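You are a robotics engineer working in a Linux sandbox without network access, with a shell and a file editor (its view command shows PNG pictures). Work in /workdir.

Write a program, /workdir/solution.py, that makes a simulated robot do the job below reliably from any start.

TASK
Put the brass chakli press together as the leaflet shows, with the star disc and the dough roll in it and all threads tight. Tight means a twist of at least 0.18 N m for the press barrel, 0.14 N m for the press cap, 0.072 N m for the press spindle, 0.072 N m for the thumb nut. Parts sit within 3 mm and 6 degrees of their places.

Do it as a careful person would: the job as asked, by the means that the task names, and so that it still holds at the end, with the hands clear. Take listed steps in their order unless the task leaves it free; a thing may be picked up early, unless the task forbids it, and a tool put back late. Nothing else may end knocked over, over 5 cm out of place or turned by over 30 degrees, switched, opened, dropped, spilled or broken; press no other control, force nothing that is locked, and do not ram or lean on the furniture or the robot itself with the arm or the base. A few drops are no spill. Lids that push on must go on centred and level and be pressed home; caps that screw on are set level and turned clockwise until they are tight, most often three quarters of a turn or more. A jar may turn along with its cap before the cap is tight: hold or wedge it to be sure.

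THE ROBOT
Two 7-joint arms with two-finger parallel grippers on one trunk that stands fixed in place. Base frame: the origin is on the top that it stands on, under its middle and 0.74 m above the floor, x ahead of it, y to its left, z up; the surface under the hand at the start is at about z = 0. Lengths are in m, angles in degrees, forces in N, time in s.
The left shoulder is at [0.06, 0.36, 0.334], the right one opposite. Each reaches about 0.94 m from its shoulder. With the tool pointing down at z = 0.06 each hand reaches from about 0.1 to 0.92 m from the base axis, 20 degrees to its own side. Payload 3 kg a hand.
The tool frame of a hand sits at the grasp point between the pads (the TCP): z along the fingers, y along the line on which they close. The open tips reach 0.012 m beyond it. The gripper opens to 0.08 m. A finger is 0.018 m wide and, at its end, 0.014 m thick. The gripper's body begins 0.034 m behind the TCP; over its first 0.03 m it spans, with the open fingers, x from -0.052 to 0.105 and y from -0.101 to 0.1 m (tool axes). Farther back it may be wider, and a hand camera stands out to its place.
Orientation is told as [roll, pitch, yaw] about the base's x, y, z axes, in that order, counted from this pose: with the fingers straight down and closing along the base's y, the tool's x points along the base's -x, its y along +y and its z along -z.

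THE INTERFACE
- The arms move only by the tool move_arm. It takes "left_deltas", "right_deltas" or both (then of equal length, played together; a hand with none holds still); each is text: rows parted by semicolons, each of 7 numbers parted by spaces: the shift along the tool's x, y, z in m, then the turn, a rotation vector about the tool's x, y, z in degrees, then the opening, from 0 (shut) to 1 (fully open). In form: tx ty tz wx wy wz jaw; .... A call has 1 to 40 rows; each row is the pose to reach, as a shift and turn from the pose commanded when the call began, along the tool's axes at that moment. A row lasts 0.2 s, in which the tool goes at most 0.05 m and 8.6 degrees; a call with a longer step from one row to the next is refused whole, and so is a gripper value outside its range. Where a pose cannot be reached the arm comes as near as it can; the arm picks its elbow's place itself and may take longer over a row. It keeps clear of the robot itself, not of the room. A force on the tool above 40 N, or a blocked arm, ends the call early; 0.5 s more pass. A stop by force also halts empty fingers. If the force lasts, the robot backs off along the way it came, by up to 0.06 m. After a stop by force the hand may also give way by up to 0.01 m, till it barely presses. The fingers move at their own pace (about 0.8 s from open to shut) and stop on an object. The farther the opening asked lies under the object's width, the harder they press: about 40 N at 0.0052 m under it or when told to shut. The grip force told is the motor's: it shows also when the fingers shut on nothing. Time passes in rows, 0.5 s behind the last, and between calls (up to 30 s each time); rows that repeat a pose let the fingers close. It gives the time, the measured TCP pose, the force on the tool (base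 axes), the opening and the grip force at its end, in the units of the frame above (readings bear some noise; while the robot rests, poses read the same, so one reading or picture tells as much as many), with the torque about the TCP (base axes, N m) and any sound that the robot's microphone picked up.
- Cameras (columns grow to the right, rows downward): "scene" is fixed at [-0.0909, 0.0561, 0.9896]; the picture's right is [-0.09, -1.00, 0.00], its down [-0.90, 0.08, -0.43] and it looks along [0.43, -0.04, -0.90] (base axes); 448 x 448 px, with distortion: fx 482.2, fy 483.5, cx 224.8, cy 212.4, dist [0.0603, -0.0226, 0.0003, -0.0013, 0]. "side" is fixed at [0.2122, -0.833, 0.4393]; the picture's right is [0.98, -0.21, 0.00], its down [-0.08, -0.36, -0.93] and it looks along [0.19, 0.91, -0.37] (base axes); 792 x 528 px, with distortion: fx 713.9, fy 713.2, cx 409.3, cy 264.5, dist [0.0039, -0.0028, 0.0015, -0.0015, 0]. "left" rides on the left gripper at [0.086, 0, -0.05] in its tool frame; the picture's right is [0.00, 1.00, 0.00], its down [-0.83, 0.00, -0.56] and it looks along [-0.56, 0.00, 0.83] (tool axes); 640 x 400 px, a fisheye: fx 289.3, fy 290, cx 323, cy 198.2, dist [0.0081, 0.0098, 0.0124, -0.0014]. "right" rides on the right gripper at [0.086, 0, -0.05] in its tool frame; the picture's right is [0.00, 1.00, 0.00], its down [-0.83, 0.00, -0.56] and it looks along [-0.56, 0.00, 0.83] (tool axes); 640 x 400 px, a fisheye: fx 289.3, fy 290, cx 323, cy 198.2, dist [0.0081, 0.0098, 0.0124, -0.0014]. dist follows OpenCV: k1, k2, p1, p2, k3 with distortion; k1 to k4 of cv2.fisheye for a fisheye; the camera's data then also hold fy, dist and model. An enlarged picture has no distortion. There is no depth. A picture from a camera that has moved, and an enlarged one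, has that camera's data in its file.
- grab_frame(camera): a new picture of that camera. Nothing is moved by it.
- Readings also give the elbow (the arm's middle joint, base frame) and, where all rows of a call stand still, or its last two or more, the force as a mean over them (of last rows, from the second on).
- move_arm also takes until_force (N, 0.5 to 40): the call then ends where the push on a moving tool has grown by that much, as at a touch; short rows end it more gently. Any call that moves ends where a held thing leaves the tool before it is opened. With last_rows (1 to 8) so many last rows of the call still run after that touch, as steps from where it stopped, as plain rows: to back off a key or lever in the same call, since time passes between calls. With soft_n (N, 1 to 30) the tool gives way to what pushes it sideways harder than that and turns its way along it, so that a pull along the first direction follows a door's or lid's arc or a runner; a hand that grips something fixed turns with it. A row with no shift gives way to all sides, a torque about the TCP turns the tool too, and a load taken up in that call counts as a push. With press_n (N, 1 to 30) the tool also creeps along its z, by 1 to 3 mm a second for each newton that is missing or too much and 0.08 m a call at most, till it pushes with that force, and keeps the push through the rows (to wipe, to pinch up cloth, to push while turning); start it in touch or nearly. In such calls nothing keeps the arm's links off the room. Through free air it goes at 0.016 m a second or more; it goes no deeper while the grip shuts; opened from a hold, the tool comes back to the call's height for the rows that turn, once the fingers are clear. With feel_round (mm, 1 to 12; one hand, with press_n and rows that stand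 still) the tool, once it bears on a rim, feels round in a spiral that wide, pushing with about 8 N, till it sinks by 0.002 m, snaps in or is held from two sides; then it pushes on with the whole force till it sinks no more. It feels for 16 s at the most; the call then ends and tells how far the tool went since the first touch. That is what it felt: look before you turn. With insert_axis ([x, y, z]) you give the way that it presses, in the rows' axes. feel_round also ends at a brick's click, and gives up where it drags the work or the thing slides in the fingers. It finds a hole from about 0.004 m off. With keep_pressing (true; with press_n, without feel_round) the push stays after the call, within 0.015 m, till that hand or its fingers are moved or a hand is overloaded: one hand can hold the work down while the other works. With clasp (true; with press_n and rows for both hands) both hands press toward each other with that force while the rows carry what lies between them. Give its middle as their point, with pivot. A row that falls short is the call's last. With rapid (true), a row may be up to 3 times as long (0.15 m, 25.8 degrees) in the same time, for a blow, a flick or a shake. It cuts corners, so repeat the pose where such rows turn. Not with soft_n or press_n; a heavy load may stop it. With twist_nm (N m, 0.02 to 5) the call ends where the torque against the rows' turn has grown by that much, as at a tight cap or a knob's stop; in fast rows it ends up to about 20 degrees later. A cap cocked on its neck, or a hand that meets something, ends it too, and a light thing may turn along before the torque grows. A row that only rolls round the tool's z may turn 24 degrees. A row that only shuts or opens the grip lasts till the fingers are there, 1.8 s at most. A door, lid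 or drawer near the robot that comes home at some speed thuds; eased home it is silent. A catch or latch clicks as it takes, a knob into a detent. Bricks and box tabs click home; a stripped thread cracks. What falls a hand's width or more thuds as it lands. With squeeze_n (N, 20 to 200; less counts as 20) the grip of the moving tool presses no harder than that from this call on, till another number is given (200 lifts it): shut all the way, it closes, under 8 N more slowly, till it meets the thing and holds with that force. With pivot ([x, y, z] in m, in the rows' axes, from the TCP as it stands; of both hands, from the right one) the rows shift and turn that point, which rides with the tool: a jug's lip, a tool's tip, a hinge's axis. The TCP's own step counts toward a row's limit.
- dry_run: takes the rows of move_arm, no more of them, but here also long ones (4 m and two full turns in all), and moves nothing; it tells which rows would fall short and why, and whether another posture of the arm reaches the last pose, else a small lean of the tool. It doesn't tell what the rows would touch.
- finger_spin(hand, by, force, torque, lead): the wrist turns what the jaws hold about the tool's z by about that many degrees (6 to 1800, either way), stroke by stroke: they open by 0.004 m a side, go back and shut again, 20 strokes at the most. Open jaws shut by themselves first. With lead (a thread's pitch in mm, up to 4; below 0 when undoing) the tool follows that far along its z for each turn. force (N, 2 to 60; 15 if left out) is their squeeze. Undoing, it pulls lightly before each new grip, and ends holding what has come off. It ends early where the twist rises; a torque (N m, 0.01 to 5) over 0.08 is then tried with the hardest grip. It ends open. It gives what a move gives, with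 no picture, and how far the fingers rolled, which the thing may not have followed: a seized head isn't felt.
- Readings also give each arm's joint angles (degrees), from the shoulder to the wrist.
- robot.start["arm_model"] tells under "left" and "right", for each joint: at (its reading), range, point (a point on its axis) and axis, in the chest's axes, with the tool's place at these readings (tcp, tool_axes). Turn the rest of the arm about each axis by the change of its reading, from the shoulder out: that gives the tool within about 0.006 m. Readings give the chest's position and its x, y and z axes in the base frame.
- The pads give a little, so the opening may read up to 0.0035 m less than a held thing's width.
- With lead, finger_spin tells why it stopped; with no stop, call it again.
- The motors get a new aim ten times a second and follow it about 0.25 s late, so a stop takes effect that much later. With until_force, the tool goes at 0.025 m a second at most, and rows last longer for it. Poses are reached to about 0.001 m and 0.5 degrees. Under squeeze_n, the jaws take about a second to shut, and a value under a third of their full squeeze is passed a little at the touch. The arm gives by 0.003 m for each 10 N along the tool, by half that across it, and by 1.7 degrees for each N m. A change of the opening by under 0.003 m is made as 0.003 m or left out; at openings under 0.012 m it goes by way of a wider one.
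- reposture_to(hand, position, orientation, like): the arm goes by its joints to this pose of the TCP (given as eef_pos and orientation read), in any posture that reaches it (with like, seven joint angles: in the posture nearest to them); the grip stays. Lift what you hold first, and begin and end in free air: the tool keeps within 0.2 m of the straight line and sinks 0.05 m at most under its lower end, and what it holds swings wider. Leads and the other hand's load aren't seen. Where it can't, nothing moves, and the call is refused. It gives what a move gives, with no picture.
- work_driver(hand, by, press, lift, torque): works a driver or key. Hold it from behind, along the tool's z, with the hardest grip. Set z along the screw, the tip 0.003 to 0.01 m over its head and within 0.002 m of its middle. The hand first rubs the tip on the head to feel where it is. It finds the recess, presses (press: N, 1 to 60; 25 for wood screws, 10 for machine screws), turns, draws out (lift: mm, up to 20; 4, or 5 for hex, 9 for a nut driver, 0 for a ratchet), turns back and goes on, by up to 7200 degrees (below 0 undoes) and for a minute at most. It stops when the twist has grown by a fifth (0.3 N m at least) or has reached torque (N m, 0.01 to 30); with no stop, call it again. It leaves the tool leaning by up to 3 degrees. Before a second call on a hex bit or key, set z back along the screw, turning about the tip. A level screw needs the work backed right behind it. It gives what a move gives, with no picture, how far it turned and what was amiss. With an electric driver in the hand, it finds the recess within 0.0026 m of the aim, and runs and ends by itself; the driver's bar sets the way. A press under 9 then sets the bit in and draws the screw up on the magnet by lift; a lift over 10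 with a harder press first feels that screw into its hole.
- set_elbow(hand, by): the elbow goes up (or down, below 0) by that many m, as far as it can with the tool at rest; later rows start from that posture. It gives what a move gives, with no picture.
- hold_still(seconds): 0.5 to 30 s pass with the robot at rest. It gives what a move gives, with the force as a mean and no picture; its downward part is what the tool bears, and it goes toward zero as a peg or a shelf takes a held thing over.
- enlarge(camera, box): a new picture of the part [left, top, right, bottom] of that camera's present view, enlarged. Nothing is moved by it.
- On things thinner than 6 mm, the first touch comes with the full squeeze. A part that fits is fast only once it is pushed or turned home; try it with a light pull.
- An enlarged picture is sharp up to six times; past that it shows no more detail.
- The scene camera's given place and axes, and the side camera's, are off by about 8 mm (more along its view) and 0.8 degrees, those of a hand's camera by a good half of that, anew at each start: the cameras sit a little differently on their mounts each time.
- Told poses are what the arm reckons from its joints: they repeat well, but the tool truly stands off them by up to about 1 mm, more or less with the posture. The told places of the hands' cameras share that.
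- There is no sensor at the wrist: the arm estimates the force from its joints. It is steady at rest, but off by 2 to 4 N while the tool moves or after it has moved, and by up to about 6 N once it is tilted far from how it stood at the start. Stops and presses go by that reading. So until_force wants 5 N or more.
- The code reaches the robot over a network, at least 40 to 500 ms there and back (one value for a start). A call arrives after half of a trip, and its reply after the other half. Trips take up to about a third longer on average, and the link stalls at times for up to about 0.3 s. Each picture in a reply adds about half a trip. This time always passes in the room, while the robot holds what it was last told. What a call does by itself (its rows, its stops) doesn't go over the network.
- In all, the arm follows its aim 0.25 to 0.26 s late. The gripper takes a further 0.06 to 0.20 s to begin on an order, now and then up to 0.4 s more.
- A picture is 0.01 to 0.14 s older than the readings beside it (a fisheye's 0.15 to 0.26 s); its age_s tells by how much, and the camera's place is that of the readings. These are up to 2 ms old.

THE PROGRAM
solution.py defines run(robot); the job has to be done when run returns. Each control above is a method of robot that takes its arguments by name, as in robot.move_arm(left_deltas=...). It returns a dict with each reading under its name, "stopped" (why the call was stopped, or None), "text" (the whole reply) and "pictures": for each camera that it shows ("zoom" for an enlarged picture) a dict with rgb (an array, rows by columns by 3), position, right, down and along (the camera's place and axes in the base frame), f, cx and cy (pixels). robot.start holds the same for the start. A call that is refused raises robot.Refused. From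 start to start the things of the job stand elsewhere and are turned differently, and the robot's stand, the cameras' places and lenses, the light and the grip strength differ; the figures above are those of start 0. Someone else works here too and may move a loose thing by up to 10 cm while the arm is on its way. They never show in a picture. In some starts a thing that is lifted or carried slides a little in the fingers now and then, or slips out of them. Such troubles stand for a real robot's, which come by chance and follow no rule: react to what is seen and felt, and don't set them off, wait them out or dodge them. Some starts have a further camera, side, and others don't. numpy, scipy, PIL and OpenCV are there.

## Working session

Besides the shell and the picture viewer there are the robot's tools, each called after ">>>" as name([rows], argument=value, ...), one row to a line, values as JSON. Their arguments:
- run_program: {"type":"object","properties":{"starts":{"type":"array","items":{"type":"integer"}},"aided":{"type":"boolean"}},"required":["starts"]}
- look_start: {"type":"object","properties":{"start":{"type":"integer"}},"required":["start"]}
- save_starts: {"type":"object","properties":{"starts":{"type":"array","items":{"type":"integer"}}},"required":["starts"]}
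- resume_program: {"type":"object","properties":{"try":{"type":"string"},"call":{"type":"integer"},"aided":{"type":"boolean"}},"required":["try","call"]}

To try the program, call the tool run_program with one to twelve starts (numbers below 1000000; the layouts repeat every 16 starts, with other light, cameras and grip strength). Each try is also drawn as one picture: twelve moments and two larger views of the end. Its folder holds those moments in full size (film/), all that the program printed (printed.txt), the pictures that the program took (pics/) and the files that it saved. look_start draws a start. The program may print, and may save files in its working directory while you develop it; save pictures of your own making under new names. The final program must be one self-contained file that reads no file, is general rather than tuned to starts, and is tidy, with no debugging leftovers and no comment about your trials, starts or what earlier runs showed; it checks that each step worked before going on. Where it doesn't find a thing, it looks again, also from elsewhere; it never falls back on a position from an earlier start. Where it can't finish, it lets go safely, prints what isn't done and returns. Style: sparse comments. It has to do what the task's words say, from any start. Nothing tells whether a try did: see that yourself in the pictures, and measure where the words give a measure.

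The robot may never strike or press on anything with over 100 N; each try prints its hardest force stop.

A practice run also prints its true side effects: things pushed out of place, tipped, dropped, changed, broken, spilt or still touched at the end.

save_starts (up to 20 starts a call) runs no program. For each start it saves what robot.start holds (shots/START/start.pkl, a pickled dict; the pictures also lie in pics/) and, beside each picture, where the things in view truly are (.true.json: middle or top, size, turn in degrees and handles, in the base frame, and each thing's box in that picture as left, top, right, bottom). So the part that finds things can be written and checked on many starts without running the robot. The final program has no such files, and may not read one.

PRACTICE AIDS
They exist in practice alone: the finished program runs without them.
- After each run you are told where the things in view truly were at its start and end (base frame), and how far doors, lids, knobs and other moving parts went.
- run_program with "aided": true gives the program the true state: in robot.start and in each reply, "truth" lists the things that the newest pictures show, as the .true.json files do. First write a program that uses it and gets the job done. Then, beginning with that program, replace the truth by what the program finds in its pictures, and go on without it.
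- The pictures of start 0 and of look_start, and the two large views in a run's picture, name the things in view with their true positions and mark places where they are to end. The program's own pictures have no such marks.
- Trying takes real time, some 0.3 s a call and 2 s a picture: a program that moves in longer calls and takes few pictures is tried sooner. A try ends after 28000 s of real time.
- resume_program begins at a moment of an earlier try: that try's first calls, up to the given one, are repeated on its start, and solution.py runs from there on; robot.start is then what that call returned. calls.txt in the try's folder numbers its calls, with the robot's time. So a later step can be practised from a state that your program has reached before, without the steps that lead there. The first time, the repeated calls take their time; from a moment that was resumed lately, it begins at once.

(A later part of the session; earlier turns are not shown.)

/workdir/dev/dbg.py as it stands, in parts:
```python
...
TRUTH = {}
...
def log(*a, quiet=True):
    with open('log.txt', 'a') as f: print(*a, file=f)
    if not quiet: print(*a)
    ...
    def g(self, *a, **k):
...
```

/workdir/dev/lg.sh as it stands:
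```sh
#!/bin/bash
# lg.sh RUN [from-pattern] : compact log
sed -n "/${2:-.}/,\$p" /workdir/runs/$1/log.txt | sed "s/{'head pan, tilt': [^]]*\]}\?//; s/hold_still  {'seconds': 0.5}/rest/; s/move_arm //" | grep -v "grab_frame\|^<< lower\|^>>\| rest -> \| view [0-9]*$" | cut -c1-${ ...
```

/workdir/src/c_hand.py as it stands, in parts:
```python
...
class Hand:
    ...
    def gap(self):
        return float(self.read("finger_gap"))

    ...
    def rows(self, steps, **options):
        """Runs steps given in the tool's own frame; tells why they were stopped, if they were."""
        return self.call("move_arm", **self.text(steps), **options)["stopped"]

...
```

>>> run_program(starts=[1,9,3,4], aided=true)

```text
start 1: the program ran to its end; ended at 1158 s after 754 calls; force stops 14, the hardest at 40 N; side effects: none; picture: runs/036_start1/film.png
truly, at the start (base frame, m): press ring middle [0.285, 0.13, 0.007], turned -90.0 degrees; star disc middle [0.365, 0.345, 0.023], turned -90.0 degrees; dough roll middle [0.249, 0.357, 0.033], turned -167.0 degrees; press piston middle [0.29, 0.432, 0.025], turned 76.0 degrees; press crank middle [0.227, -0.101, 0.03], turned 18.0 degrees; press barrel middle [0.338, -0.219, 0.03], turned -123.0 degrees; press cap middle [0.238, 0.006, 0.022], turned -133.0 degrees; press spindle middle [0.36, -0.15, 0.059], turned 90.0 degrees; thumb nut middle [0.282, -0.212, 0.009], turned 71.0 degrees; chakli press leaflet middle [0.552, 0.065, 0.133], turned -88.0 degrees; sieve disc middle [0.365, 0.275, 0.023], turned -90.0 degrees; ribbon disc middle [0.365, 0.415, 0.023], turned -90.0 degrees; white crank board middle [0.305, -0.085, 0.022], turned -90.0 degrees; white disc board middle [0.305, 0.345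, 0.011], turned -90.0 degrees; checked cloth middle [0.521, 0.595, 0.018], its own corners [[0.556, 0.496, 0.001], [0.459, 0.538, 0.001], [0.415, 0.545, 0.002], [0.58, 0.735, 0.004]], 29% lying open
truly, at the end (base frame, m): press ring middle [0.276, 0.113, 0.007], turned 128.0 degrees; star disc middle [0.275, 0.112, 0.004], turned 9.0 degrees; dough roll middle [0.274, 0.114, 0.029], turned -166.0 degrees; press piston middle [0.277, 0.113, 0.07], turned 142.0 degrees; press crank middle [0.227, -0.101, 0.03], turned 18.0 degrees; press barrel middle [0.276, 0.113, 0.05], turned -69.0 degrees; press cap middle [0.276, 0.113, 0.1], turned 133.0 degrees; press spindle middle [0.276, 0.113, 0.138], turned 5.0 degrees; thumb nut middle [0.282, -0.212, 0.009], turned 71.0 degrees
Setback: the right hand was stopped: stopped in row 4 (right hand): the force on the tool passed its limit at 40 N (the readings are from after the stop); the commanded pose is now the measured one.
Setback: the barrel does not get tight.
Setback: the right hand was stopped: stopped in row 4 (right hand): the force on the tool passed its limit at 40 N (the readings are from after the stop); the commanded pose is now the measured one.
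Setback: the right hand was stopped: stopped in row 4 (right hand): the force on the tool passed its limit at 40 N (the readings are from after the stop); the commanded pose is now the measured one.
Setback: the right hand was stopped: stopped in row 3 (right hand): the force on the tool passed its limit at 40 N (the readings are from after the stop); the commanded pose is now the measured one.
Setback: the right hand was stopped: stopped in row 3 (right hand): the force on the tool passed its limit at 40 N (the readings are from after the stop); the commanded pose is now the measured one.
Setback: the right hand was stopped: stopped in row 4 (right hand): the force on the tool passed its limit at 40 N (the readings are from after the stop); the commanded pose is now the measured one.
Setback: the right hand was stopped: stopped in row 4 (right hand): the force on the tool passed its limit at 40 N (the readings are from after the stop); the commanded pose is now the measured one.
Setback: the right hand was stopped: stopped in row 2 (right hand): the force on the tool passed its limit at 40 N (the readings are from after the stop); the commanded pose is now the measured one.
Setback: the right hand was stopped: stopped in row 4 (right hand): the force on the tool passed its limit at 40 N (the readings are from after the stop); the commanded pose is now the measured one.
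Stopped, as the spindle could not be fitted. Not done: spindle, crank, thumb nut.

start 9: the program ran to its end; ended at 514 s after 338 calls; force stops 8, the hardest at 40 N; side effects: none; picture: runs/036_start9/film.png
truly, at the start (base frame, m): press ring middle [0.285, 0.03, 0.007], turned -90.0 degrees; star disc middle [0.365, 0.245, 0.023], turned -90.0 degrees; dough roll middle [0.212, 0.251, 0.033], turned 168.0 degrees; press piston middle [0.284, 0.273, 0.025], turned -36.0 degrees; press crank middle [0.306, -0.337, 0.01], turned -173.0 degrees; press barrel middle [0.4, -0.101, 0.033], turned -60.0 degrees; press cap middle [0.232, -0.165, 0.022], turned -161.0 degrees; press spindle middle [0.36, -0.25, 0.059], turned 90.0 degrees; thumb nut middle [0.436, -0.169, 0.011], turned 97.0 degrees; chakli press leaflet middle [0.569, 0.067, 0.133], turned -91.0 degrees; sieve disc middle [0.365, 0.175, 0.023], turned -90.0 degrees; white crank board middle [0.305, -0.185, 0.022], turned -90.0 degrees; ribbon disc middle [0.365, 0.315, 0.023], turned -90.0 degrees; white disc board middle [0.305, 0.245, 0.011], turned -90.0 degrees; checked cloth middle [0.521, 0.495, 0.018], its own corners [[0.556, 0.396, 0.001], [0.459, 0.438, 0.001], [0.415, 0.445, 0.002], [0.58, 0.636, 0.004]], 29% lying open
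truly, at the end (base frame, m): press ring middle [0.286, 0.028, 0.007], turned -2.0 degrees; star disc middle [0.284, 0.028, 0.004], turned -117.0 degrees; dough roll middle [0.212, 0.251, 0.033], turned 168.0 degrees; press piston middle [0.284, 0.273, 0.025], turned -36.0 degrees; press crank middle [0.306, -0.337, 0.01], turned -173.0 degrees; press barrel middle [0.286, 0.028, 0.05], turned -81.0 degrees; press cap middle [0.232, -0.165, 0.022], turned -161.0 degrees; press spindle middle [0.36, -0.25, 0.059], turned 90.0 degrees; thumb nut middle [0.436, -0.169, 0.011], turned 97.0 degrees
Setback: the right hand was stopped: stopped in row 4 (right hand): the force on the tool passed its limit at 40 N (the readings are from after the stop); the commanded pose is now the measured one.
Setback: the right hand was stopped: stopped in row 4 (right hand): the force on the tool passed its limit at 40 N (the readings are from after the stop); the commanded pose is now the measured one.
Setback: the right hand was stopped: stopped in row 4 (right hand): the force on the tool passed its limit at 40 N (the readings are from after the stop); the commanded pose is now the measured one.
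Setback: the right hand was stopped: stopped in row 4 (right hand): the force on the tool passed its limit at 40 N (the readings are from after the stop); the commanded pose is now the measured one.
Setback: the right hand was stopped: stopped in row 4 (right hand): the force on the tool passed its limit at 40 N (the readings are from after the stop); the commanded pose is now the measured one.
Setback: the right hand was stopped: stopped in row 4 (right hand): the force on the tool passed its limit at 40 N (the readings are from after the stop); the commanded pose is now the measured one.
Setback: the right hand was stopped: stopped in row 4 (right hand): the force on the tool passed its limit at 40 N (the readings are from after the stop); the commanded pose is now the measured one.
Setback: the right hand was stopped: stopped in row 4 (right hand): the force on the tool passed its limit at 40 N (the readings are from after the stop); the commanded pose is now the measured one.
Stopped, as the barrel could not be fitted. Not done: barrel, dough roll, piston, cap, spindle, crank, thumb nut.

start 3: the program ran to its end; ended at 1739 s after 1049 calls; force stops 5, the hardest at 40 N; side effects: none; picture: runs/036_start3/film.png
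truly, at the start (base frame, m): press ring middle [0.285, 0.03, 0.007], turned -90.0 degrees; star disc middle [0.365, 0.254, 0.023], turned -90.0 degrees; dough roll middle [0.232, 0.316, 0.033], turned -101.0 degrees; press piston middle [0.304, 0.284, 0.025], turned -5.0 degrees; press crank middle [0.252, -0.252, 0.03], turned -11.0 degrees; press barrel middle [0.353, -0.091, 0.033], turned 124.0 degrees; press cap middle [0.211, -0.161, 0.022], turned 145.0 degrees; press spindle middle [0.366, -0.251, 0.059], turned 87.0 degrees; thumb nut middle [0.241, -0.314, 0.011], turned -4.0 degrees; chakli press leaflet middle [0.563, 0.098, 0.133], turned -95.0 degrees; sieve disc middle [0.365, 0.184, 0.023], turned -90.0 degrees; white disc board middle [0.305, 0.254, 0.011], turned -90.0 degrees; ribbon disc middle [0.366, 0.324, 0.023], turned -90.0 degrees; white crank board middle [0.315, -0.183, 0.022], turned -93.0 degrees
truly, at the end (base frame, m): press ring middle [0.282, 0.029, 0.007], turned -85.0 degrees; star disc middle [0.284, 0.029, 0.004], turned 151.0 degrees; dough roll middle [0.282, 0.029, 0.03], turned -109.0 degrees; press piston middle [0.283, 0.028, 0.071], turned 35.0 degrees; press crank middle [0.314, 0.026, 0.199], turned -5.0 degrees; press barrel middle [0.282, 0.029, 0.05], turned -174.0 degrees; press cap middle [0.282, 0.029, 0.1], turned 124.0 degrees; press spindle middle [0.282, 0.029, 0.139], turned 23.0 degrees; thumb nut middle [0.241, -0.314, 0.011], turned -4.0 degrees
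Setback: the left hand was stopped: stopped in row 6 (left hand): the force on the tool passed its limit at 40 N (the readings are from after the stop); the commanded pose is now the measured one.
Setback: the crank is not in its place.
Setback: the crank is not in its place.
Setback: the crank is not in its place.
Setback: the left hand was stopped: stopped in row 3 (left hand): the force on the tool passed its limit at 40 N (the readings are from after the stop); the commanded pose is now the measured one.
Setback: the left hand was stopped: stopped in row 5 (left hand): the force on the tool passed its limit at 40 N (the readings are from after the stop); the commanded pose is now the measured one.
Setback: the left hand was stopped: stopped in row 11 (left hand): the force on the tool passed its limit at 40 N (the readings are from after the stop); the commanded pose is now the measured one.
Setback: the crank is not in its place.
Stopped, as the crank could not be fitted. Not done: crank, thumb nut.

start 4: the program ran to its end; ended at 1189 s after 781 calls; force stops 0; side effects: none; picture: runs/036_start4/film.png
truly, at the start (base frame, m): press ring middle [0.285, 0.03, 0.007], turned -90.0 degrees; star disc middle [0.365, 0.245, 0.023], turned -90.0 degrees; dough roll middle [0.278, 0.282, 0.033], turned -110.0 degrees; press piston middle [0.249, 0.353, 0.025], turned 41.0 degrees; press crank middle [0.19, -0.248, 0.03], turned 59.0 degrees; press barrel middle [0.325, -0.109, 0.033], turned 25.0 degrees; press cap middle [0.204, -0.097, 0.022], turned 91.0 degrees; press spindle middle [0.36, -0.25, 0.059], turned 90.0 degrees; thumb nut middle [0.394, -0.048, 0.011], turned 2.0 degrees; chakli press leaflet middle [0.549, -0.083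, 0.133], turned -84.0 degrees; checked cloth middle [0.521, 0.495, 0.018], its own corners [[0.556, 0.396, 0.001], [0.459, 0.438, 0.001], [0.415, 0.445, 0.002], [0.58, 0.636, 0.004]], 29% lying open; ribbon disc middle [0.365, 0.315, 0.023], turned -90.0 degrees; sieve disc middle [0.365, 0.175, 0.023], turned -90.0 degrees; white disc board middle [0.305, 0.245, 0.011], turned -90.0 degrees; white crank board middle [0.305, -0.185, 0.022], turned -90.0 degrees
truly, at the end (base frame, m): press ring middle [0.282, 0.026, 0.007], turned 70.0 degrees; star disc middle [0.281, 0.027, 0.004], turned -55.0 degrees; dough roll middle [0.281, 0.027, 0.03], turned 146.0 degrees; press piston middle [0.281, 0.026, 0.071], turned -96.0 degrees; press crank middle [0.294, -0.001, 0.19], turned -65.0 degrees; press barrel middle [0.282, 0.026, 0.05], turned -47.0 degrees; press cap middle [0.282, 0.026, 0.099], turned -49.0 degrees; press spindle middle [0.282, 0.026, 0.139], turned 25.0 degrees; thumb nut middle [0.394, -0.048, 0.011], turned 2.0 degrees
Setback: the thumb nut cannot be taken where it lies.
Setback: the thumb nut cannot be taken where it lies.
Setback: the thumb nut cannot be taken where it lies.
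Setback: the thumb nut cannot be taken where it lies.
Setback: the thumb nut cannot be taken where it lies.
Setback: the thumb nut cannot be taken where it lies.
Setback: the thumb nut cannot be taken where it lies.
Setback: the thumb nut cannot be taken where it lies.
Stopped, as the thumb nut could not be fitted. Not done: thumb nut.
```

```bash
cd /workdir; dev/lg.sh 036_start9 '>> screw' 215 | head -50
```

```text
   #171 11 rows to 0 0 0 0 0 120.6 0.77  -> r t249.9 p[0.2844, 0.0282, 0.0841] o[0.2, -0.3, -143.0] F[0.8, 1.3, -1.0] Tz0.00 gap0.0620 g0.1 q[34, 14, 23, 146, -16, 21, -146]  
   #172 1 rows to 0.0022 -0.0011 -0.0015 0.2 0.3 0 0.77  -> r t250.7 p[0.2861, 0.0305, 0.086] o[-0.2, 0.1, -143.5] F[-0.4, 0.7, -3.7] Tz0.05 gap0.0620 g0.0 q[34, 14, 23, 146, -15, 21, -146]  
   #173 1 rows to 0 0 0 0 0 0 0  -> r t252.4 p[0.2859, 0.0306, 0.0858] o[-0.1, 0.1, -143.5] F[-0.4, 0.7, -3.4] Tz0.02 gap0.0492 g24.7 q[34, 14, 23, 146, -15, 21, -146]  
   #174 14 rows to 0 0 0 -0 -0 -120 0 {'press_n': 20, 'soft_n': 2} -> r t256.3 p[0.2849, 0.0309, 0.083] o[0.2, 0.3, -23.2] F[1.2, 5.2, 17.6] Tz0.08 gap0.0490 g24.7 q[78, 14, -16, 146, 12, 20, 74]  
   #175 1 rows to 0 0 0 0 0 0 0.76  -> r t257.8 p[0.285, 0.0307, 0.0829] o[0.1, 0.3, -23.2] F[0.2, 2.5, -3.4] Tz-0.04 gap0.0610 g0.0 q[78, 14, -16, 146, 12, 20, 74]  
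   #176 1 rows to 0 0 -0.009 0 0 0 0.76  -> r t258.7 p[0.284, 0.0273, 0.0828] o[-0.1, 0.8, -23.2] F[0.6, 2.1, -2.4] Tz-0.02 gap0.0610 g0.0 q[77, 14, -15, 147, 13, 21, 74]  
   #177 11 rows to 0 0 0 0 0 121.4 0.76  -> r t261.5 p[0.2838, 0.0274, 0.0824] o[-0.4, -0.3, -144.4] F[-0.9, 0.4, -2.9] Tz-0.02 gap0.0610 g0.0 q[33, 15, 24, 147, -15, 21, -145]  
   #178 1 rows to 0.0029 -0.0022 -0.0006 -0.4 0.3 -0 0.76  -> r t262.3 p[0.2856, 0.0314, 0.0832] o[-0.4, -0.3, -144.9] F[0.5, -1.3, -3.6] Tz0.03 gap0.0610 g0.1 q[33, 15, 24, 146, -15, 21, -144]  
   #179 1 rows to 0 0 0 0 0 0 0  -> r t263.9 p[0.2851, 0.0305, 0.0831] o[0.0, 0.1, -144.9] F[-1.2, 0.5, -2.2] Tz0.07 gap0.0500 g24.7 q[34, 15, 23, 146, -16, 21, -143]  
   #180 14 rows to 0 0 0 -0 -0 -120 0 {'press_n': 20, 'soft_n': 2} -> r t267.8 p[0.2856, 0.0314, 0.0805] o[0.2, 0.7, -24.3] F[-1.5, 0.5, 18.5] Tz-0.00 gap0.0498 g24.9 q[77, 15, -15, 146, 13, 20, 74]  
   #181 1 rows to 0 0 0 0 0 0 0.77  -> r t269.3 p[0.2856, 0.0312, 0.0803] o[0.1, 0.8, -24.4] F[1.2, 2.5, -3.5] Tz0.12 gap0.0620 g0.0 q[77, 15, -15, 146, 13, 20, 74]  
   #182 1 rows to 0 0 -0.009 0 0 0 0.77  -> r t270.1 p[0.2844, 0.0296, 0.0804] o[-0.4, 0.6, -24.9] F[2.4, 1.7, -1.8] Tz0.13 gap0.0620 g0.0 q[78, 14, -16, 146, 13, 21, 76]  
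   #183 11 rows to 0 0 0 0 0 119.5 0.77  -> r t272.9 p[0.2842, 0.0287, 0.0806] o[-0.3, -0.7, -143.9] F[-1.0, -0.3, -4.2] Tz0.09 gap0.0620 g0.1 q[30, 16, 27, 146, -18, 22, -143]  
   #184 1 rows to 0.0027 -0.0014 -0.0024 -0.3 0.7 -0 0.77  -> r t273.8 p[0.2858, 0.0315, 0.0826] o[-0.3, 0.0, -144.3] F[-0.9, -0.3, -3.9] Tz0.07 gap0.0620 g0.1 q[30, 16, 26, 146, -18, 21, -143]  
   #185 1 rows to 0 0 0 0 0 0 0  -> r t275.3 p[0.2858, 0.0314, 0.0825] o[-0.3, 0.0, -144.3] F[-1.1, -0.8, -3.3] Tz0.06 gap0.0498 g25.1 q[30, 16, 26, 146, -18, 21, -143]  
   #186 4 rows to 0 0 0 0 0 30 0 {'press_n': 28, 'soft_n': 2} -> r t276.8 p[0.2864, 0.0315, 0.0754] o[-0.2, 0.1, -174.1] F[1.7, 0.1, 12.4] Tz-0.07 gap0.0492 g24.0 q[37, 16, 20, 146, -16, 20, -114]  
   #187 4 rows to 0 0 0 0 0 30 0 {'press_n': 28, 'soft_n': 2} -> r t278.2 p[0.2859, 0.0319, 0.065] o[-0.1, 0.1, 156.1] F[-1.5, -2.0, 17.7] Tz-0.03 gap0.0496 g24.0 q[44, 17, 14, 146, -13, 18, -86]  
   #188 4 rows to 0 0 0 0 0 30 0 {'press_n': 28, 'soft_n': 2} -> r t279.6 p[0.2867, 0.0315, 0.0612] o[-0.1, -0.4, 149.9] F[-0.5, 2.1, -1.9] Tz0.01 gap0.0494 g23.9 q[45, 18, 13, 146, -12, 17, -82] STOP in row 4 (righ
<< tighten TROUBLE the right hand was stopped: stopped in row 4 (right hand): the force on the tool passed its limit at 40 N (the readings are from after the stop); the commanded pose is now the measured one
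<< screw TROUBLE the right hand was stopped: stopped in row 4 (right hand): the force on the tool passed its limit at 40 N (the readings are from after the stop); the commanded pose is now the measured one
<< put_on TROUBLE the right hand was stopped: stopped in row 4 (right hand): the force on the tool passed its limit at 40 N (the readings are from after the stop); the commanded pose is now the measured one
TRUTH ring [286, 31] t0 z[0, 14] | star disc [288, 32] t0 z[3, 5] | dough roll [212, 251] t0 z[8, 58] | piston [284, 273] t0 z[8, 41] | crank [306, -337] t88 z[-2, 21] | barrel [286, 31] t0 z[5, 95] | cap [232, -165
   #189 1 rows to 0 0 0 0 0 0 0.77  -> r t280.6 p[0.2867, 0.0314, 0.0612] o[-0.1, -0.5, 149.9] F[-0.7, 1.9, -2.5] Tz-0.02 gap0.0614 g0.0 q[45, 18, 13, 146, -12, 17, -82]  
   #190 1 rows to 0 0 -0.0122 0 0 0 0.77  -> r t281.4 p[0.2868, 0.0315, 0.0739] o[-0.1, -0.5, 150.0] F[0.8, 1.2, -2.5] Tz-0.02 gap0.0614 g0.0 q[44, 16, 14, 146, -10, 19, -83]  
   #191 4 rows to 0 0 -0.06 0 0 0 0.77  -> r t283.0 p[0.2867, 0.0313, 0.1335] o[-0.1, -0.5, 149.9] F[0.4, 0.5, -3.4] Tz0.00 gap0.0614 g0.1 q[41, 6, 18, 147, -3, 28, -88]  
<< back_off 0.0s 
   #192 reposture_to   -> r t284.3 p[0.2853, 0.0307, 0.1651] o[-0.1, 0.1, 160.1] F[0.9, -0.9, -2.6] Tz0.04 gap0.0614 g0.1 q[40, 0, 20, 147, 0, 33, -100]  
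   #195 reposture_to   -> r t288.8 p[0.2854, 0.0305, 0.1646] o[0.0, -0.1, 60.1] F[-1.1, 0.7, -4.3] Tz-0.04 gap0.0614 g0.1 q[40, 0, 20, 147, 0, 33, 0]  
<< examine 0.3s barrel     foot [286.5  31.3   5.2] lean 0.0 axis [ 0. -0.  1.] head -1.0 q 0.85
   #198 1 rows to 0 0 0 0 0 0 0.78  -> r t291.1 p[0.2854, 0.0305, 0.1646] o[0.0, -0.1, 60.2] F[-1.1, 0.7, -4.4] Tz-0.04 gap0.0614 g0.0 q[40, 0, 20, 147, 0, 33, 0]  
   #199 reposture_to   -> r t295.7 p[0.2853, 0.0308, 0.1647] o[0.0, 0.1, -139.7] F[1.4, 1.4, -3.3] Tz0.09 gap0.0614 g0.0 q[38, 0, 22, 147, 0, 33, -160]  
<< wind_for 0.0s 
   #200 15 rows to 0.001 0.0004 0.0725 0 -0.1 -0 0.78 {'until_force': 8.0} -> r t299.3 p[0.2865, 0.0317, 0.0925] o[0.0, 0.1, -139.7] F[-0.2, 1.7, -1.6] Tz-0.03 gap0.0614 g0.1 q[39, 13, 19, 146, -11, 22, -152]  
   #201 4 rows to -0.0002 0.0002 0.0063 0 -0.1 -0 0.78 {'until_force': 8.0} -> r t300.8 p[0.2869, 0.0314, 0.0859] o[0.0, 0.1, -139.7] F[0.1, 0.7, -3.5] Tz0.06 gap0.0614 g0.2 q[39, 14, 18, 146, -12, 21, -151]  
   #202 2 rows to -0.0004 -0.0001 0.0027 0 -0.1 -0 0.78 {'until_force': 8.0} -> r t301.8 p[0.2859, 0.0315, 0.084] o[0.0, 0.1, -139.7] F[0.6, -1.5, -3.1] Tz0.02 gap0.0614 g0.1 q[40, 14, 18, 146, -13, 21, -151]  
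   #203 1 rows to 0 0 0 0 0 -14 0.78  -> r t302.6 p[0.286, 0.031, 0.0838] o[0.0, 0.1, -125.5] F[0.3, 0.8, -0.7] Tz-0.03 gap0.0614 g0.0 q[39, 14, 19, 146, -13, 21, -165]  
   #204 1 rows to 0.0005 0.0003 0.0006 -0 -0.1 0 0.78  -> r t303.4 p[0.2862, 0.0311, 0.0835] o[0.0, 0.1, -125.5] F[0.7, 1.2, -2.3] Tz-0.00 gap0.0614 g0.1 q[39, 14, 19, 146, -13, 21, -165]  
   #205 1 rows to 0 0 0 0 0 0 0  -> r t305.1 p[0.2863, 0.031, 0.0835] o[-0.1, 0.1, -125.5] F[1.0, 1.7, -2.2] Tz0.02 gap0.0498 g24.9 q[39, 14, 19, 146, -13, 21, -165]  
   #206 4 rows to 0 0 0 0 0 30 0 {'press_n': 28, 'soft_n': 2} -> r t306.6 p[0.2875, 0.032, 0.0764] o[-0.2, 0.2, -155.5] F[1.4, -0.6, 16.2] Tz-0.13 gap0.0498 g24.7 q[44, 15, 14, 146, -11, 19, -137]  
   #207 4 rows to 0 0 0 0 0 30 0 {'press_n': 28, 'soft_n': 2} -> r t308.1 p[0.2874, 0.0316, 0.0699] o[-0.2, 0.4, 174.6] F[2.9, -1.1, 17.8] Tz-0.25 gap0.0492 g22.5 q[51, 16, 8, 146, -8, 18, -109]  
   #208 4 rows to 0 0 0 0 0 30 0 {'press_n': 28, 'soft_n': 2} -> r t309.5 p[0.2874, 0.0313, 0.0632] o[-0.1, 0.2, 144.6] F[0.2, -0.7, 20.7] Tz-0.11 gap0.0490 g22.2 q[57, 17, 2, 146, -3, 17, -82]  
   #209 4 rows to 0 0 0 0 0 30 0 {'press_n': 28, 'soft_n': 2} -> r t311.0 p[0.2862, 0.032, 0.0614] o[-0.1, -0.3, 115.2] F[-0.9, -1.1, 27.9] Tz-0.13 gap0.0490 g22.7 q[63, 17, -2, 146, 3, 17, -58]  
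   #210 4 rows to 0 0 0 0 0 30 0 {'press_n': 28, 'soft_n': 2} -> r t312.5 p[0.2872, 0.0316, 0.0612] o[-0.1, -0.6, 99.8] F[0.7, 1.4, -1.8] Tz-0.03 gap0.0490 g22.7 q[66, 17, -5, 146, 6, 16, -44] STOP in row 4 (right h
<< tighten TROUBLE the right hand was stopped: stopped in row 4 (right hand): the force on the tool passed its limit at 40 N (the readings are from after the stop); the commanded pose is now the measured one
<< screw TROUBLE the right hand was stopped: stopped in row 4 (right hand): the force on the tool passed its limit at 40 N (the readings are from after the stop); the commanded pose is now the measured one
<< go_on_with TROUBLE the right hand was stopped: stopped in row 4 (right hand): the force on the tool passed its limit at 40 N (the readings are from after the stop); the commanded pose is now the measured one
<< recover TROUBLE the right hand was stopped: stopped in row 4 (right hand): the force on the tool passed its limit at 40 N (the readings are from after the stop); the commanded pose is now the measured one
TRUTH ring [287, 30] t0 z[0, 14] | star disc [287, 29] t0 z[3, 5] | dough roll [212, 251] t0 z[8, 58] | piston [284, 273] t0 z[8, 41] | crank [306, -337] t88 z[-2, 21] | barrel [287, 30] t0 z[5, 95] | cap [232, -165
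   #211 1 rows to 0 0 0 0 0 0 0.76  -> r t313.5 p[0.2872, 0.0316, 0.0612] o[-0.1, -0.5, 99.8] F[0.1, 1.2, -2.4] Tz-0.02 gap0.0610 g0.1 q[66, 17, -5, 146, 6, 16, -44]  
   #212 1 rows to 0 0 -0.0122 0 0 0 0.76  -> r t314.4 p[0.2873, 0.0313, 0.0735] o[-0.1, -0.6, 99.8] F[0.0, 0.8, -3.6] Tz-0.02 gap0.0610 g0.1 q[66, 15, -5, 146, 5, 18, -44]  
```

```bash
cd /workdir && dev/lg.sh 036_start4 '>> screw' 215 | head -28
```

```text
   #183 11 rows to 0 0 0 0 0 129.8 0.77  -> l t268.8 p[0.2867, 0.0322, 0.0903] o[1.2, 0.8, 4.5] F[0.1, -0.5, 0.1] Tz0.04 gap0.0613 g0.0 q[38, 7, 16, 155, -6, 20, 64]  
   #184 1 rows to 0.0023 -0.002 0.005 1.2 -0.8 -0.01 0.77  -> l t269.6 p[0.2843, 0.0307, 0.085] o[0.3, -0.2, 4.2] F[0.8, -0.8, 2.1] Tz0.01 gap0.0613 g0.0 q[39, 8, 15, 156, -8, 17, 66]  
   #185 1 rows to 0 0 0 0 0 0 0  -> l t271.2 p[0.2842, 0.03, 0.085] o[-0.1, -0.2, 4.2] F[0.5, -0.8, 1.0] Tz-0.01 gap0.0493 g35.5 q[39, 8, 16, 156, -8, 16, 66]  
   #186 14 rows to 0 0 0 -0 -0 -120 0 {'press_n': 20, 'soft_n': 2} -> l t275.1 p[0.286, 0.0293, 0.0837] o[0.0, -0.2, 124.1] F[-1.7, -6.5, 20.1] Tz-0.07 gap0.0493 g35.1 q[-10, 17, 57, 153, -40, 22, -151]  
   #187 1 rows to 0 0 0 0 0 0 0.77  -> l t277.0 p[0.2862, 0.0296, 0.0837] o[-0.1, -0.2, 124.1] F[0.1, -0.6, 1.6] Tz-0.01 gap0.0613 g0.0 q[-9, 17, 57, 153, -41, 22, -151]  
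   #188 1 rows to 0 0 -0.009 0 0 0 0.77  -> l t277.8 p[0.2859, 0.0329, 0.0866] o[-0.1, -0.2, 124.1] F[0.4, -1.2, 0.4] Tz0.01 gap0.0613 g0.2 q[-11, 16, 59, 154, -39, 22, -152]  
   #189 11 rows to 0 0 0 0 0 132.5 0.77  -> l t280.6 p[0.2857, 0.0332, 0.0869] o[0.2, 0.3, -8.2] F[0.0, -0.4, 0.8] Tz0.04 gap0.0613 g0.0 q[30, 8, 23, 156, -9, 18, 54]  
   #190 1 rows to -0.0009 -0.0038 0.0032 0.2 -0.3 -0 0.77  -> l t281.3 p[0.2861, 0.0292, 0.0837] o[0.3, -0.1, -8.6] F[0.0, 0.0, 1.8] Tz-0.02 gap0.0613 g0.0 q[31, 9, 22, 155, -12, 17, 56]  
   #191 1 rows to 0 0 0 0 0 0 0  -> l t283.0 p[0.286, 0.0292, 0.0834] o[0.3, -0.1, -8.6] F[-0.2, 0.7, 1.8] Tz0.01 gap0.0498 g35.1 q[31, 9, 22, 155, -12, 17, 56]  
   #192 14 rows to 0 0 0 -0 -0 -120 0 {'press_n': 20, 'soft_n': 2} -> l t286.8 p[0.2842, 0.0306, 0.0822] o[0.1, 0.1, 111.7] F[2.8, 2.7, 19.4] Tz-0.07 gap0.0498 g34.6 q[-16, 22, 62, 152, -50, 25, -157]  
   #193 1 rows to 0 0 0 0 0 0 0.77  -> l t288.2 p[0.284, 0.0309, 0.0822] o[0.1, 0.1, 111.7] F[1.1, -0.8, 1.6] Tz-0.06 gap0.0616 g0.0 q[-16, 22, 62, 152, -50, 25, -157]  
   #194 1 rows to 0 0 -0.009 0 0 0 0.77  -> l t289.0 p[0.2828, 0.0316, 0.0855] o[-0.1, -0.4, 111.7] F[0.7, -0.8, -0.7] Tz-0.01 gap0.0616 g0.1 q[-18, 21, 64, 153, -48, 26, -158]  
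   #195 11 rows to 0 0 0 0 0 126.9 0.77  -> l t291.7 p[0.2825, 0.0316, 0.0857] o[0.2, 0.0, -15.0] F[0.6, -0.1, 1.0] Tz0.05 gap0.0616 g0.1 q[27, 8, 26, 156, -12, 17, 50]  
   #196 1 rows to -0.0019 -0.0005 0.0027 0.2 -0 0 0.77  -> l t292.5 p[0.2843, 0.0301, 0.0829] o[0.2, 0.0, -15.4] F[0.3, 0.3, 0.6] Tz-0.05 gap0.0616 g0.0 q[27, 9, 25, 156, -14, 17, 50]  
   #197 1 rows to 0 0 0 0 0 0 0  -> l t294.1 p[0.2843, 0.03, 0.0829] o[0.2, 0.0, -15.4] F[0.6, 0.4, 0.8] Tz-0.03 gap0.0501 g34.9 q[28, 9, 25, 156, -14, 17, 50]  
   #199 4 rows to 0 0 0 0 0 30 0 {'press_n': 28, 'soft_n': 2} -> l t296.6 p[0.285, 0.0299, 0.0828] o[0.0, -0.2, -44.9] F[2.2, -0.9, 25.1] Tz-0.25 gap0.0501 g34.5 q[22, 10, 30, 156, -17, 17, 23]  
   #200 4 rows to 0 0 0 0 0 30 0 {'press_n': 28, 'soft_n': 2} -> l t298.2 p[0.2854, 0.0295, 0.0825] o[-0.1, 0.0, -74.6] F[2.8, -2.4, 23.6] Tz-0.14 gap0.0501 g35.2 q[15, 10, 36, 155, -20, 17, -4]  
   #201 4 rows to 0 0 0 0 0 30 0 {'press_n': 28, 'soft_n': 2} -> l t299.5 p[0.2851, 0.0299, 0.0821] o[0.0, 0.0, -104.7] F[1.2, 1.4, 32.5] Tz-0.18 gap0.0501 g35.0 q[9, 12, 41, 155, -25, 18, -31]  
   #202 4 rows to 0 0 0 0 0 30 0 {'press_n': 28, 'soft_n': 2} -> l t300.9 p[0.2848, 0.0308, 0.0816] o[-0.1, -0.1, -134.4] F[-1.1, 2.5, 29.3] Tz-0.25 gap0.0501 g35.3 q[3, 13, 47, 155, -30, 19, -58]  
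   #203 4 rows to 0 0 0 0 0 30 0 {'press_n': 28, 'soft_n': 2} -> l t302.2 p[0.285, 0.031, 0.0812] o[0.1, -0.3, -164.5] F[-0.2, 0.2, 25.8] Tz0.03 gap0.0501 g34.9 q[-4, 15, 52, 154, -36, 20, -84]  
   #204 4 rows to 0 0 0 0 0 30 0 {'press_n': 28, 'soft_n': 2} -> l t303.6 p[0.2838, 0.0317, 0.0805] o[0.2, -0.5, 165.9] F[-1.2, -0.2, 26.0] Tz-0.20 gap0.0501 g35.1 q[-10, 18, 57, 153, -42, 22, -109]  
   #205 4 rows to 0 0 0 0 0 30 0 {'press_n': 28, 'soft_n': 2} -> l t305.0 p[0.2832, 0.0321, 0.0803] o[0.1, -0.2, 136.0] F[0.7, -2.1, 23.1] Tz-0.27 gap0.0501 g35.3 q[-15, 21, 61, 153, -49, 25, -134]  
   #206 4 rows to 0 0 0 0 0 30 0 {'press_n': 28, 'soft_n': 2} -> l t306.3 p[0.2825, 0.0314, 0.08] o[0.1, 0.0, 106.3] F[0.1, -1.6, 28.5] Tz-0.23 gap0.0501 g34.7 q[-19, 25, 64, 152, -55, 28, -159]  
<< tighten 0.0s 
   #207 1 rows to 0 0 0 0 0 0 0.78  -> l t308.1 p[0.2825, 0.0315, 0.08] o[0.1, 0.0, 106.3] F[0.8, -0.8, 1.5] Tz0.05 gap0.0619 g0.1 q[-19, 25, 64, 152, -55, 28, -159]  
   #208 1 rows to 0 0 -0.0122 0 0 0 0.78  -> l t308.9 p[0.282, 0.0343, 0.0844] o[0.0, -0.5, 105.8] F[0.1, -0.6, 0.3] Tz0.02 gap0.0619 g0.1 q[-21, 24, 67, 152, -54, 28, -161]  
<< screw 0.1s 
<< put_on 5.7s 
```

```bash
cd /workdir && cat > dev/tight.sh <<'E'
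#!/bin/bash
# tight.sh RUN from to : pressing calls only
sed -n "/$2/,/$3/p" /workdir/runs/$1/log.txt | grep "press_n\|^TRUTH\|<< examine" | sed -E "s/^ *#([0-9]+) move_arm ([0-9]+) rows.*'press_n': ([0-9]+).* p\[([^]]*)\] o\[([^]]*)\] F\[([^]]*)\] Tz([-0-9.]+) gap([0-9.]+) g([0-9.]+) q\[[^]]*\] *(STOP)?.*/\1 r\2 P\3 p \4 o \5 F \6 T \7 \8 g\9/; s/\| (crank|thumb nut|sieve disc|ribbon disc) [^|]*//g" | cut -c1-250
E
chmod +x dev/tight.sh; dev/tight.sh 036_start1 'CHECKPOINT star' 'CHECKPOINT barrel' | awk 'NR<=12||NR>=44' | head -40;  dev/tight.sh 036_start1 'CHECKPOINT piston' 'NOTHING' | head -60
```

```text
TRUTH ring [285, 130] t0 z[0, 14] | star disc [286, 131] t0 z[3, 5] | dough roll [249, 357] t0 z[8, 58] | piston [290, 432] t0 z[8, 41] | barrel [338, -219] t84 z[-10, 70] | cap [238, 6] t0 z[8, 35] | spindle [360, -150] t0 z[8, 110] 
168 r32 P20 p 0.2854, 0.1304, 0.0862 o 0.0, 0.2, -11.7 F -0.2, 1.6, 18.4 T -0.07 0.0490 g42.9
174 r14 P20 p 0.286, 0.1309, 0.0843 o 0.0, -0.1, -22.9 F -2.1, -2.4, 19.7 T 0.13 0.0496 g43.3
180 r14 P20 p 0.2849, 0.1321, 0.0827 o -0.3, -0.2, -21.1 F -3.5, 4.5, 19.1 T 0.03 0.0493 g42.5
186 r4 P28 p 0.2862, 0.1334, 0.0815 o -0.2, 0.5, -169.5 F -0.5, -1.0, 24.7 T -0.01 0.0499 g43.1
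187 r4 P28 p 0.2864, 0.1328, 0.0768 o -0.1, 0.2, 160.1 F -0.7, 0.9, 21.6 T -0.17 0.0490 g39.3
188 r4 P28 p 0.2861, 0.1322, 0.0744 o -0.1, 0.1, 138.6 F -0.8, 0.6, -0.6 T 0.21 0.0490 g39.5
TRUTH ring [287, 131] t0 z[0, 14] | star disc [288, 130] t0 z[3, 5] | dough roll [249, 357] t0 z[8, 58] | piston [290, 432] t0 z[8, 41] | barrel [287, 131] t0 z[5, 95] | cap [238, 6] t0 z[8, 35] | spindle [360, -150] t0 z[8, 110] 
<< examine 0.3s barrel     foot [286.9 131.3   5.3] lean 0.0 axis [ 0. -0.  1.] head -4.4 q 0.83
206 r4 P28 p 0.2883, 0.133, 0.0797 o -0.1, 0.6, -155.2 F 0.7, -3.7, 25.8 T -0.26 0.0490 g39.8
207 r4 P28 p 0.288, 0.1325, 0.0773 o 0.0, 0.1, 174.9 F -1.8, -6.0, 27.1 T -0.13 0.0490 g39.8
208 r4 P28 p 0.2883, 0.1315, 0.0736 o 0.0, 0.1, 144.5 F -2.3, -6.7, 25.5 T 0.11 0.0490 g40.7
260 r4 P28 p 0.2934, 0.1314, 0.077 o 0.0, -0.2, 126.7 F 0.3, -1.4, 27.0 T -0.22 0.0499 g44.0
261 r4 P28 p 0.2936, 0.1314, 0.077 o 0.0, -0.3, 96.8 F -1.7, 0.4, 28.6 T -0.18 0.0499 g43.0
262 r4 P28 p 0.2937, 0.1323, 0.077 o 0.0, -0.4, 66.4 F 0.4, 3.0, 30.2 T 0.02 0.0499 g42.8
263 r4 P28 p 0.2932, 0.1321, 0.077 o 0.0, 0.1, 36.4 F -2.9, 4.8, 25.5 T -0.14 0.0499 g43.4
264 r4 P28 p 0.2939, 0.1316, 0.077 o 0.0, 0.0, 6.6 F 1.1, 2.4, 27.1 T -0.27 0.0499 g42.9
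265 r4 P28 p 0.2929, 0.1319, 0.077 o 0.0, -0.1, -23.4 F -2.8, -2.1, 31.6 T -0.19 0.0499 g43.2
271 r4 P28 p 0.2943, 0.1328, 0.0792 o 0.0, 0.5, -171.2 F 0.8, 0.8, 23.2 T -0.19 0.0490 g39.8
272 r4 P28 p 0.2946, 0.1317, 0.0765 o 0.1, 0.1, 158.9 F 0.7, -1.6, 20.4 T -0.17 0.0490 g39.0
273 r4 P28 p 0.2944, 0.1323, 0.0756 o 0.0, 0.2, 128.9 F 1.8, 3.3, 23.0 T -0.28 0.0490 g39.7
274 r4 P28 p 0.2946, 0.1318, 0.0735 o 0.0, 0.2, 99.0 F 1.0, -2.1, 27.2 T -0.27 0.0490 g39.4
275 r4 P28 p 0.2946, 0.1314, 0.0717 o 0.0, 0.0, 69.1 F -1.9, -2.4, 26.2 T -0.06 0.0490 g39.3
276 r4 P28 p 0.294, 0.1306, 0.068 o 0.0, 0.4, 39.1 F -0.9, 0.6, 22.9 T -0.07 0.0490 g40.1
277 r4 P28 p 0.2927, 0.1303, 0.0652 o 0.0, 0.3, 9.1 F -2.5, 4.6, 18.1 T -0.17 0.0490 g39.5
278 r4 P28 p 0.2932, 0.1305, 0.0652 o 0.1, 0.3, -20.8 F 3.8, 5.2, 22.7 T 0.08 0.0490 g40.1
TRUTH ring [291, 131] t0 z[0, 14] | star disc [292, 131] t0 z[3, 5] | dough roll [249, 357] t0 z[8, 58] | piston [290, 432] t0 z[8, 41] | barrel [291, 131] t0 z[5, 95] | cap [238, 6] t0 z[8, 35] | spindle [360, -150] t0 z[8, 110] 
<< examine 0.3s barrel     foot [290.7 131.3   5. ] lean 0.0 axis [ 0. -0.  1.] head 0.7 q 0.82
297 r4 P28 p 0.2929, 0.1339, 0.0809 o 0.0, 0.4, -157.1 F 0.0, 0.4, 22.2 T -0.12 0.0490 g39.8
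298 r4 P28 p 0.2932, 0.1341, 0.0797 o 0.0, 0.3, 172.8 F 0.1, 0.3, 23.2 T -0.18 0.0490 g40.1
299 r4 P28 p 0.2925, 0.1337, 0.0785 o 0.0, 0.2, 143.2 F -0.7, -1.6, 27.9 T -0.38 0.0490 g40.7
300 r4 P28 p 0.2934, 0.1339, 0.0769 o 0.0, 0.0, 113.0 F 0.2, 0.2, 26.5 T 0.13 0.0490 g40.2
301 r4 P28 p 0.2932, 0.1339, 0.0761 o 0.0, -0.1, 83.3 F 1.7, 1.0, 25.9 T -0.16 0.0490 g40.4
302 r4 P28 p 0.2931, 0.1339, 0.075 o 0.0, -0.1, 53.4 F 1.9, -1.2, 30.4 T -0.34 0.0490 g40.7
303 r4 P28 p 0.293, 0.1332, 0.0735 o 0.0, 0.1, 23.5 F 0.1, 0.7, 26.6 T 0.16 0.0490 g40.6
304 r4 P28 p 0.292, 0.1334, 0.0718 o -0.1, 0.3, -6.5 F -0.8, 1.2, 21.1 T -0.20 0.0490 g40.7
310 r4 P28 p 0.2932, 0.1355, 0.0822 o 0.0, 0.4, 179.5 F -1.5, -1.0, 23.7 T -0.12 0.0499 g42.4
311 r4 P28 p 0.2938, 0.1356, 0.0814 o 0.0, 0.2, 149.7 F 0.1, 1.1, 25.8 T -0.18 0.0499 g42.9
312 r4 P28 p 0.2929, 0.1347, 0.0792 o 0.0, -0.1, 119.9 F 1.0, -0.9, 23.0 T -0.13 0.0499 g42.5
313 r4 P28 p 0.2923, 0.1346, 0.0776 o 0.0, -0.1, 89.6 F 0.4, 0.5, 24.0 T -0.03 0.0496 g43.0
TRUTH ring [294, 136] t0 z[0, 14] | star disc [295, 138] t0 z[3, 5] | dough roll [297, 136] t0 z[5, 55] | piston [294, 136] t0 z[55, 88] | barrel [294, 136] t0 z[5, 95] | cap [238, 6] t0 z[8, 35] | spindle [360, -150] t0 z[8, 110] 
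487 r32 P12 p 0.2944, 0.1363, 0.1143 o 0.1, -0.7, -13.4 F -3.4, -0.7, 10.2 T 0.07 0.0208 g43.3
493 r14 P12 p 0.2941, 0.1363, 0.1127 o 0.0, 0.3, -20.3 F 0.1, 2.2, 9.2 T -0.05 0.0217 g43.3
499 r14 P12 p 0.2946, 0.1365, 0.1109 o 0.2, -0.1, -19.0 F -0.1, -0.1, 10.3 T -0.17 0.0208 g43.0
505 r4 P28 p 0.2969, 0.1376, 0.1102 o -0.2, 0.5, -167.3 F 2.4, 1.3, 22.1 T -0.11 0.0217 g43.6
506 r4 P28 p 0.2967, 0.1374, 0.1101 o 0.0, 0.1, 163.5 F 1.5, -1.0, 26.1 T -0.19 0.0217 g43.1
507 r4 P28 p 0.2967, 0.1375, 0.1101 o 0.0, 0.1, 133.9 F 0.2, -1.9, 29.8 T -0.44 0.0217 g42.5
508 r4 P28 p 0.2968, 0.1368, 0.1102 o 0.0, -0.1, 104.3 F -1.6, -0.9, 25.3 T -0.17 0.0217 g43.1
509 r4 P28 p 0.2967, 0.1375, 0.11 o 0.0, -0.1, 74.7 F -0.5, 1.4, 27.4 T -0.16 0.0217 g42.9
510 r4 P28 p 0.2965, 0.1376, 0.11 o 0.0, 0.0, 44.9 F -1.5, 0.7, 26.5 T -0.13 0.0217 g43.1
<< examine 0.3s cap        foot [297.  137.1  85.1] lean 0.0 axis [0. 0. 1.] head -1.0 q 0.91
TRUTH ring [297, 137] t0 z[0, 14] | star disc [297, 136] t0 z[3, 5] | dough roll [295, 136] t0 z[5, 55] | piston [298, 137] t0 z[55, 88] | barrel [297, 137] t0 z[5, 95] | cap [297, 137] t0 z[85, 112] | spindle [360, -150] t0 z[8, 110] 
554 r32 P8 p 0.2972, 0.1369, 0.1845 o 0.0, 1.9, -13.7 F -2.4, 1.0, 6.6 T 0.06 0.0167 g42.4
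560 r14 P8 p 0.2968, 0.1369, 0.1799 o -0.1, 0.1, -12.9 F -0.7, 0.0, 7.7 T 0.01 0.0167 g42.9
566 r14 P8 p 0.2968, 0.137, 0.1764 o 0.1, 0.5, -9.7 F 1.5, -1.3, 6.3 T 0.11 0.0167 g43.2
572 r14 P8 p 0.2967, 0.1371, 0.1729 o -0.1, 0.8, -10.1 F -2.6, -1.1, 7.0 T 0.25 0.0167 g42.5
578 r14 P8 p 0.297, 0.137, 0.1694 o 0.2, -0.1, -9.9 F -2.1, -0.4, 6.7 T 0.11 0.0167 g43.3
584 r14 P8 p 0.2972, 0.1369, 0.1662 o 0.3, -0.9, -8.1 F 0.2, 1.4, 5.6 T 0.02 0.0167 g42.9
590 r4 P19 p 0.2973, 0.1377, 0.1665 o 0.0, 0.3, -157.6 F -2.5, -2.3, 16.3 T -0.01 0.0170 g42.9
591 r4 P19 p 0.2973, 0.1372, 0.1661 o -0.4, 0.3, 172.6 F -3.4, -3.0, 17.4 T 0.18 0.0167 g43.2
592 r4 P19 p 0.2972, 0.1369, 0.1656 o -0.3, -0.1, 142.8 F -1.6, -1.8, 20.1 T 0.04 0.0167 g43.5
593 r4 P19 p 0.297, 0.1366, 0.1646 o -0.4, -0.3, 112.4 F -2.8, 0.7, 16.2 T 0.02 0.0170 g43.1
594 r4 P19 p 0.2967, 0.1367, 0.1638 o -0.3, -0.4, 82.4 F -1.6, 2.8, 14.4 T -0.04 0.0170 g42.8
595 r4 P19 p 0.2966, 0.1368, 0.1622 o 0.1, -0.5, 52.5 F -4.2, -3.0, 27.1 T -0.11 0.0170 g42.7
596 r4 P19 p 0.2965, 0.1369, 0.1618 o 0.0, -0.4, 22.5 F -2.8, 1.2, 15.4 T 0.04 0.0170 g43.2
597 r4 P19 p 0.2976, 0.1366, 0.1635 o -0.1, -0.1, 5.3 F -0.8, 0.2, -0.7 T 0.16 0.0170 g43.0
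TRUTH ring [297, 136] t0 z[0, 14] | star disc [297, 135] t0 z[3, 5] | dough roll [295, 136] t0 z[4, 55] | piston [299, 136] t0 z[54, 87] | barrel [298, 136] t0 z[5, 95] | cap [298, 136] t0 z[86, 114] | spindle [298, 136] t0 z[87, 189] 
<< examine 0.4s spindle    foot [296.2 135.1  87.1] lean 0.0 axis [-0. -0.  1.] head 0.2 q 0.76
615 r4 P19 p 0.2968, 0.1359, 0.1627 o 0.0, 0.3, -125.8 F -1.9, -2.6, 0.8 T 0.02 0.0170 g42.9
TRUTH ring [295, 134] t1 z[0, 15] | star disc [295, 132] t1 z[3, 6] | dough roll [293, 134] t1 z[4, 54] | piston [297, 135] t1 z[53, 86] | barrel [296, 134] t1 z[5, 96] | cap [296, 135] t1 z[85, 113] | spindle [296, 135] t1 z[86, 189] 
<< examine 0.4s spindle    foot [294.5 133.   87.7] lean 0.0 axis [ 0. -0.  1.] head -2.7 q 0.74
633 r4 P19 p 0.2939, 0.1344, 0.1641 o 0.1, 0.1, -125.9 F 0.5, 2.0, -0.2 T 0.12 0.0170 g42.8
TRUTH ring [291, 130] t1 z[0, 15] | star disc [291, 129] t1 z[3, 7] | dough roll [290, 131] t1 z[5, 56] | piston [293, 132] t1 z[54, 88] | barrel [292, 131] t1 z[5, 97] | cap [293, 132] t1 z[86, 115] | spindle [293, 133] t1 z[87, 190] 
<< examine 0.4s 
<< examine 0.4s spindle    foot [290.5 128.8  87. ] lean 0.0 axis [ 0. -0.  1.] head 1.3 q 0.82
677 r4 P19 p 0.2908, 0.1307, 0.1641 o -0.1, 0.1, -124.7 F -0.2, 1.2, -0.5 T -0.05 0.0167 g42.9
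TRUTH ring [288, 128] t1 z[0, 15] | star disc [288, 126] t1 z[3, 6] | dough roll [287, 129] t1 z[5, 56] | piston [290, 129] t1 z[54, 88] | barrel [289, 128] t1 z[5, 96] | cap [289, 129] t1 z[86, 115] | spindle [290, 129] t1 z[87, 190] 
<< examine 0.4s spindle    foot [288.2 126.5  87. ] lean 0.0 axis [ 0. -0.  1.] head 1.3 q 0.79
695 r4 P19 p 0.2907, 0.1295, 0.1643 o 0.2, 0.5, -126.0 F 0.2, 0.9, 1.3 T 0.10 0.0170 g43.2
TRUTH ring [288, 124] t2 z[0, 16] | star disc [287, 123] t2 z[3, 7] | dough roll [286, 126] t2 z[4, 56] | piston [290, 126] t2 z[54, 88] | barrel [289, 126] t2 z[5, 97] | cap [289, 127] t2 z[86, 115] | spindle [290, 128] t2 z[87, 190] 
<< examine 0.4s spindle    foot [287.1 123.3  86.9] lean 0.0 axis [ 0. -0.  1.] head 1.4 q 0.84
713 r4 P19 p 0.2856, 0.1244, 0.1641 o -0.3, 0.5, -132.9 F -0.9, 0.6, -0.6 T 0.13 0.0170 g43.2
TRUTH ring [283, 123] t1 z[0, 15] | star disc [282, 121] t1 z[3, 6] | dough roll [282, 124] t1 z[5, 55] | piston [285, 123] t1 z[54, 88] | barrel [284, 123] t1 z[5, 96] | cap [285, 123] t1 z[86, 114] | spindle [285, 124] t1 z[87, 190] 
<< examine 0.4s spindle    foot [282.5 122.1  86.6] lean 0.0 axis [-0. -0.  1.] head 1.4 q 0.86
731 r4 P19 p 0.2824, 0.1223, 0.1627 o 0.1, -0.2, -123.6 F 0.7, 2.6, -2.4 T 0.00 0.0170 g42.5
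TRUTH ring [281, 119] t1 z[0, 15] | star disc [280, 118] t1 z[3, 6] | dough roll [279, 121] t1 z[4, 55] | piston [282, 120] t1 z[52, 86] | barrel [281, 120] t1 z[5, 96] | cap [282, 121] t1 z[85, 113] | spindle [282, 121] t1 z[86, 189] 
<< examine 0.3s spindle    foot [280.6 118.9  86.8] lean 0.0 axis [-0. -0.  1.] head 0.7 q 0.86
749 r4 P19 p 0.283, 0.1223, 0.164 o 0.1, 0.2, -128.6 F 0.4, 0.7, -1.2 T 0.03 0.0170 g44.0
```

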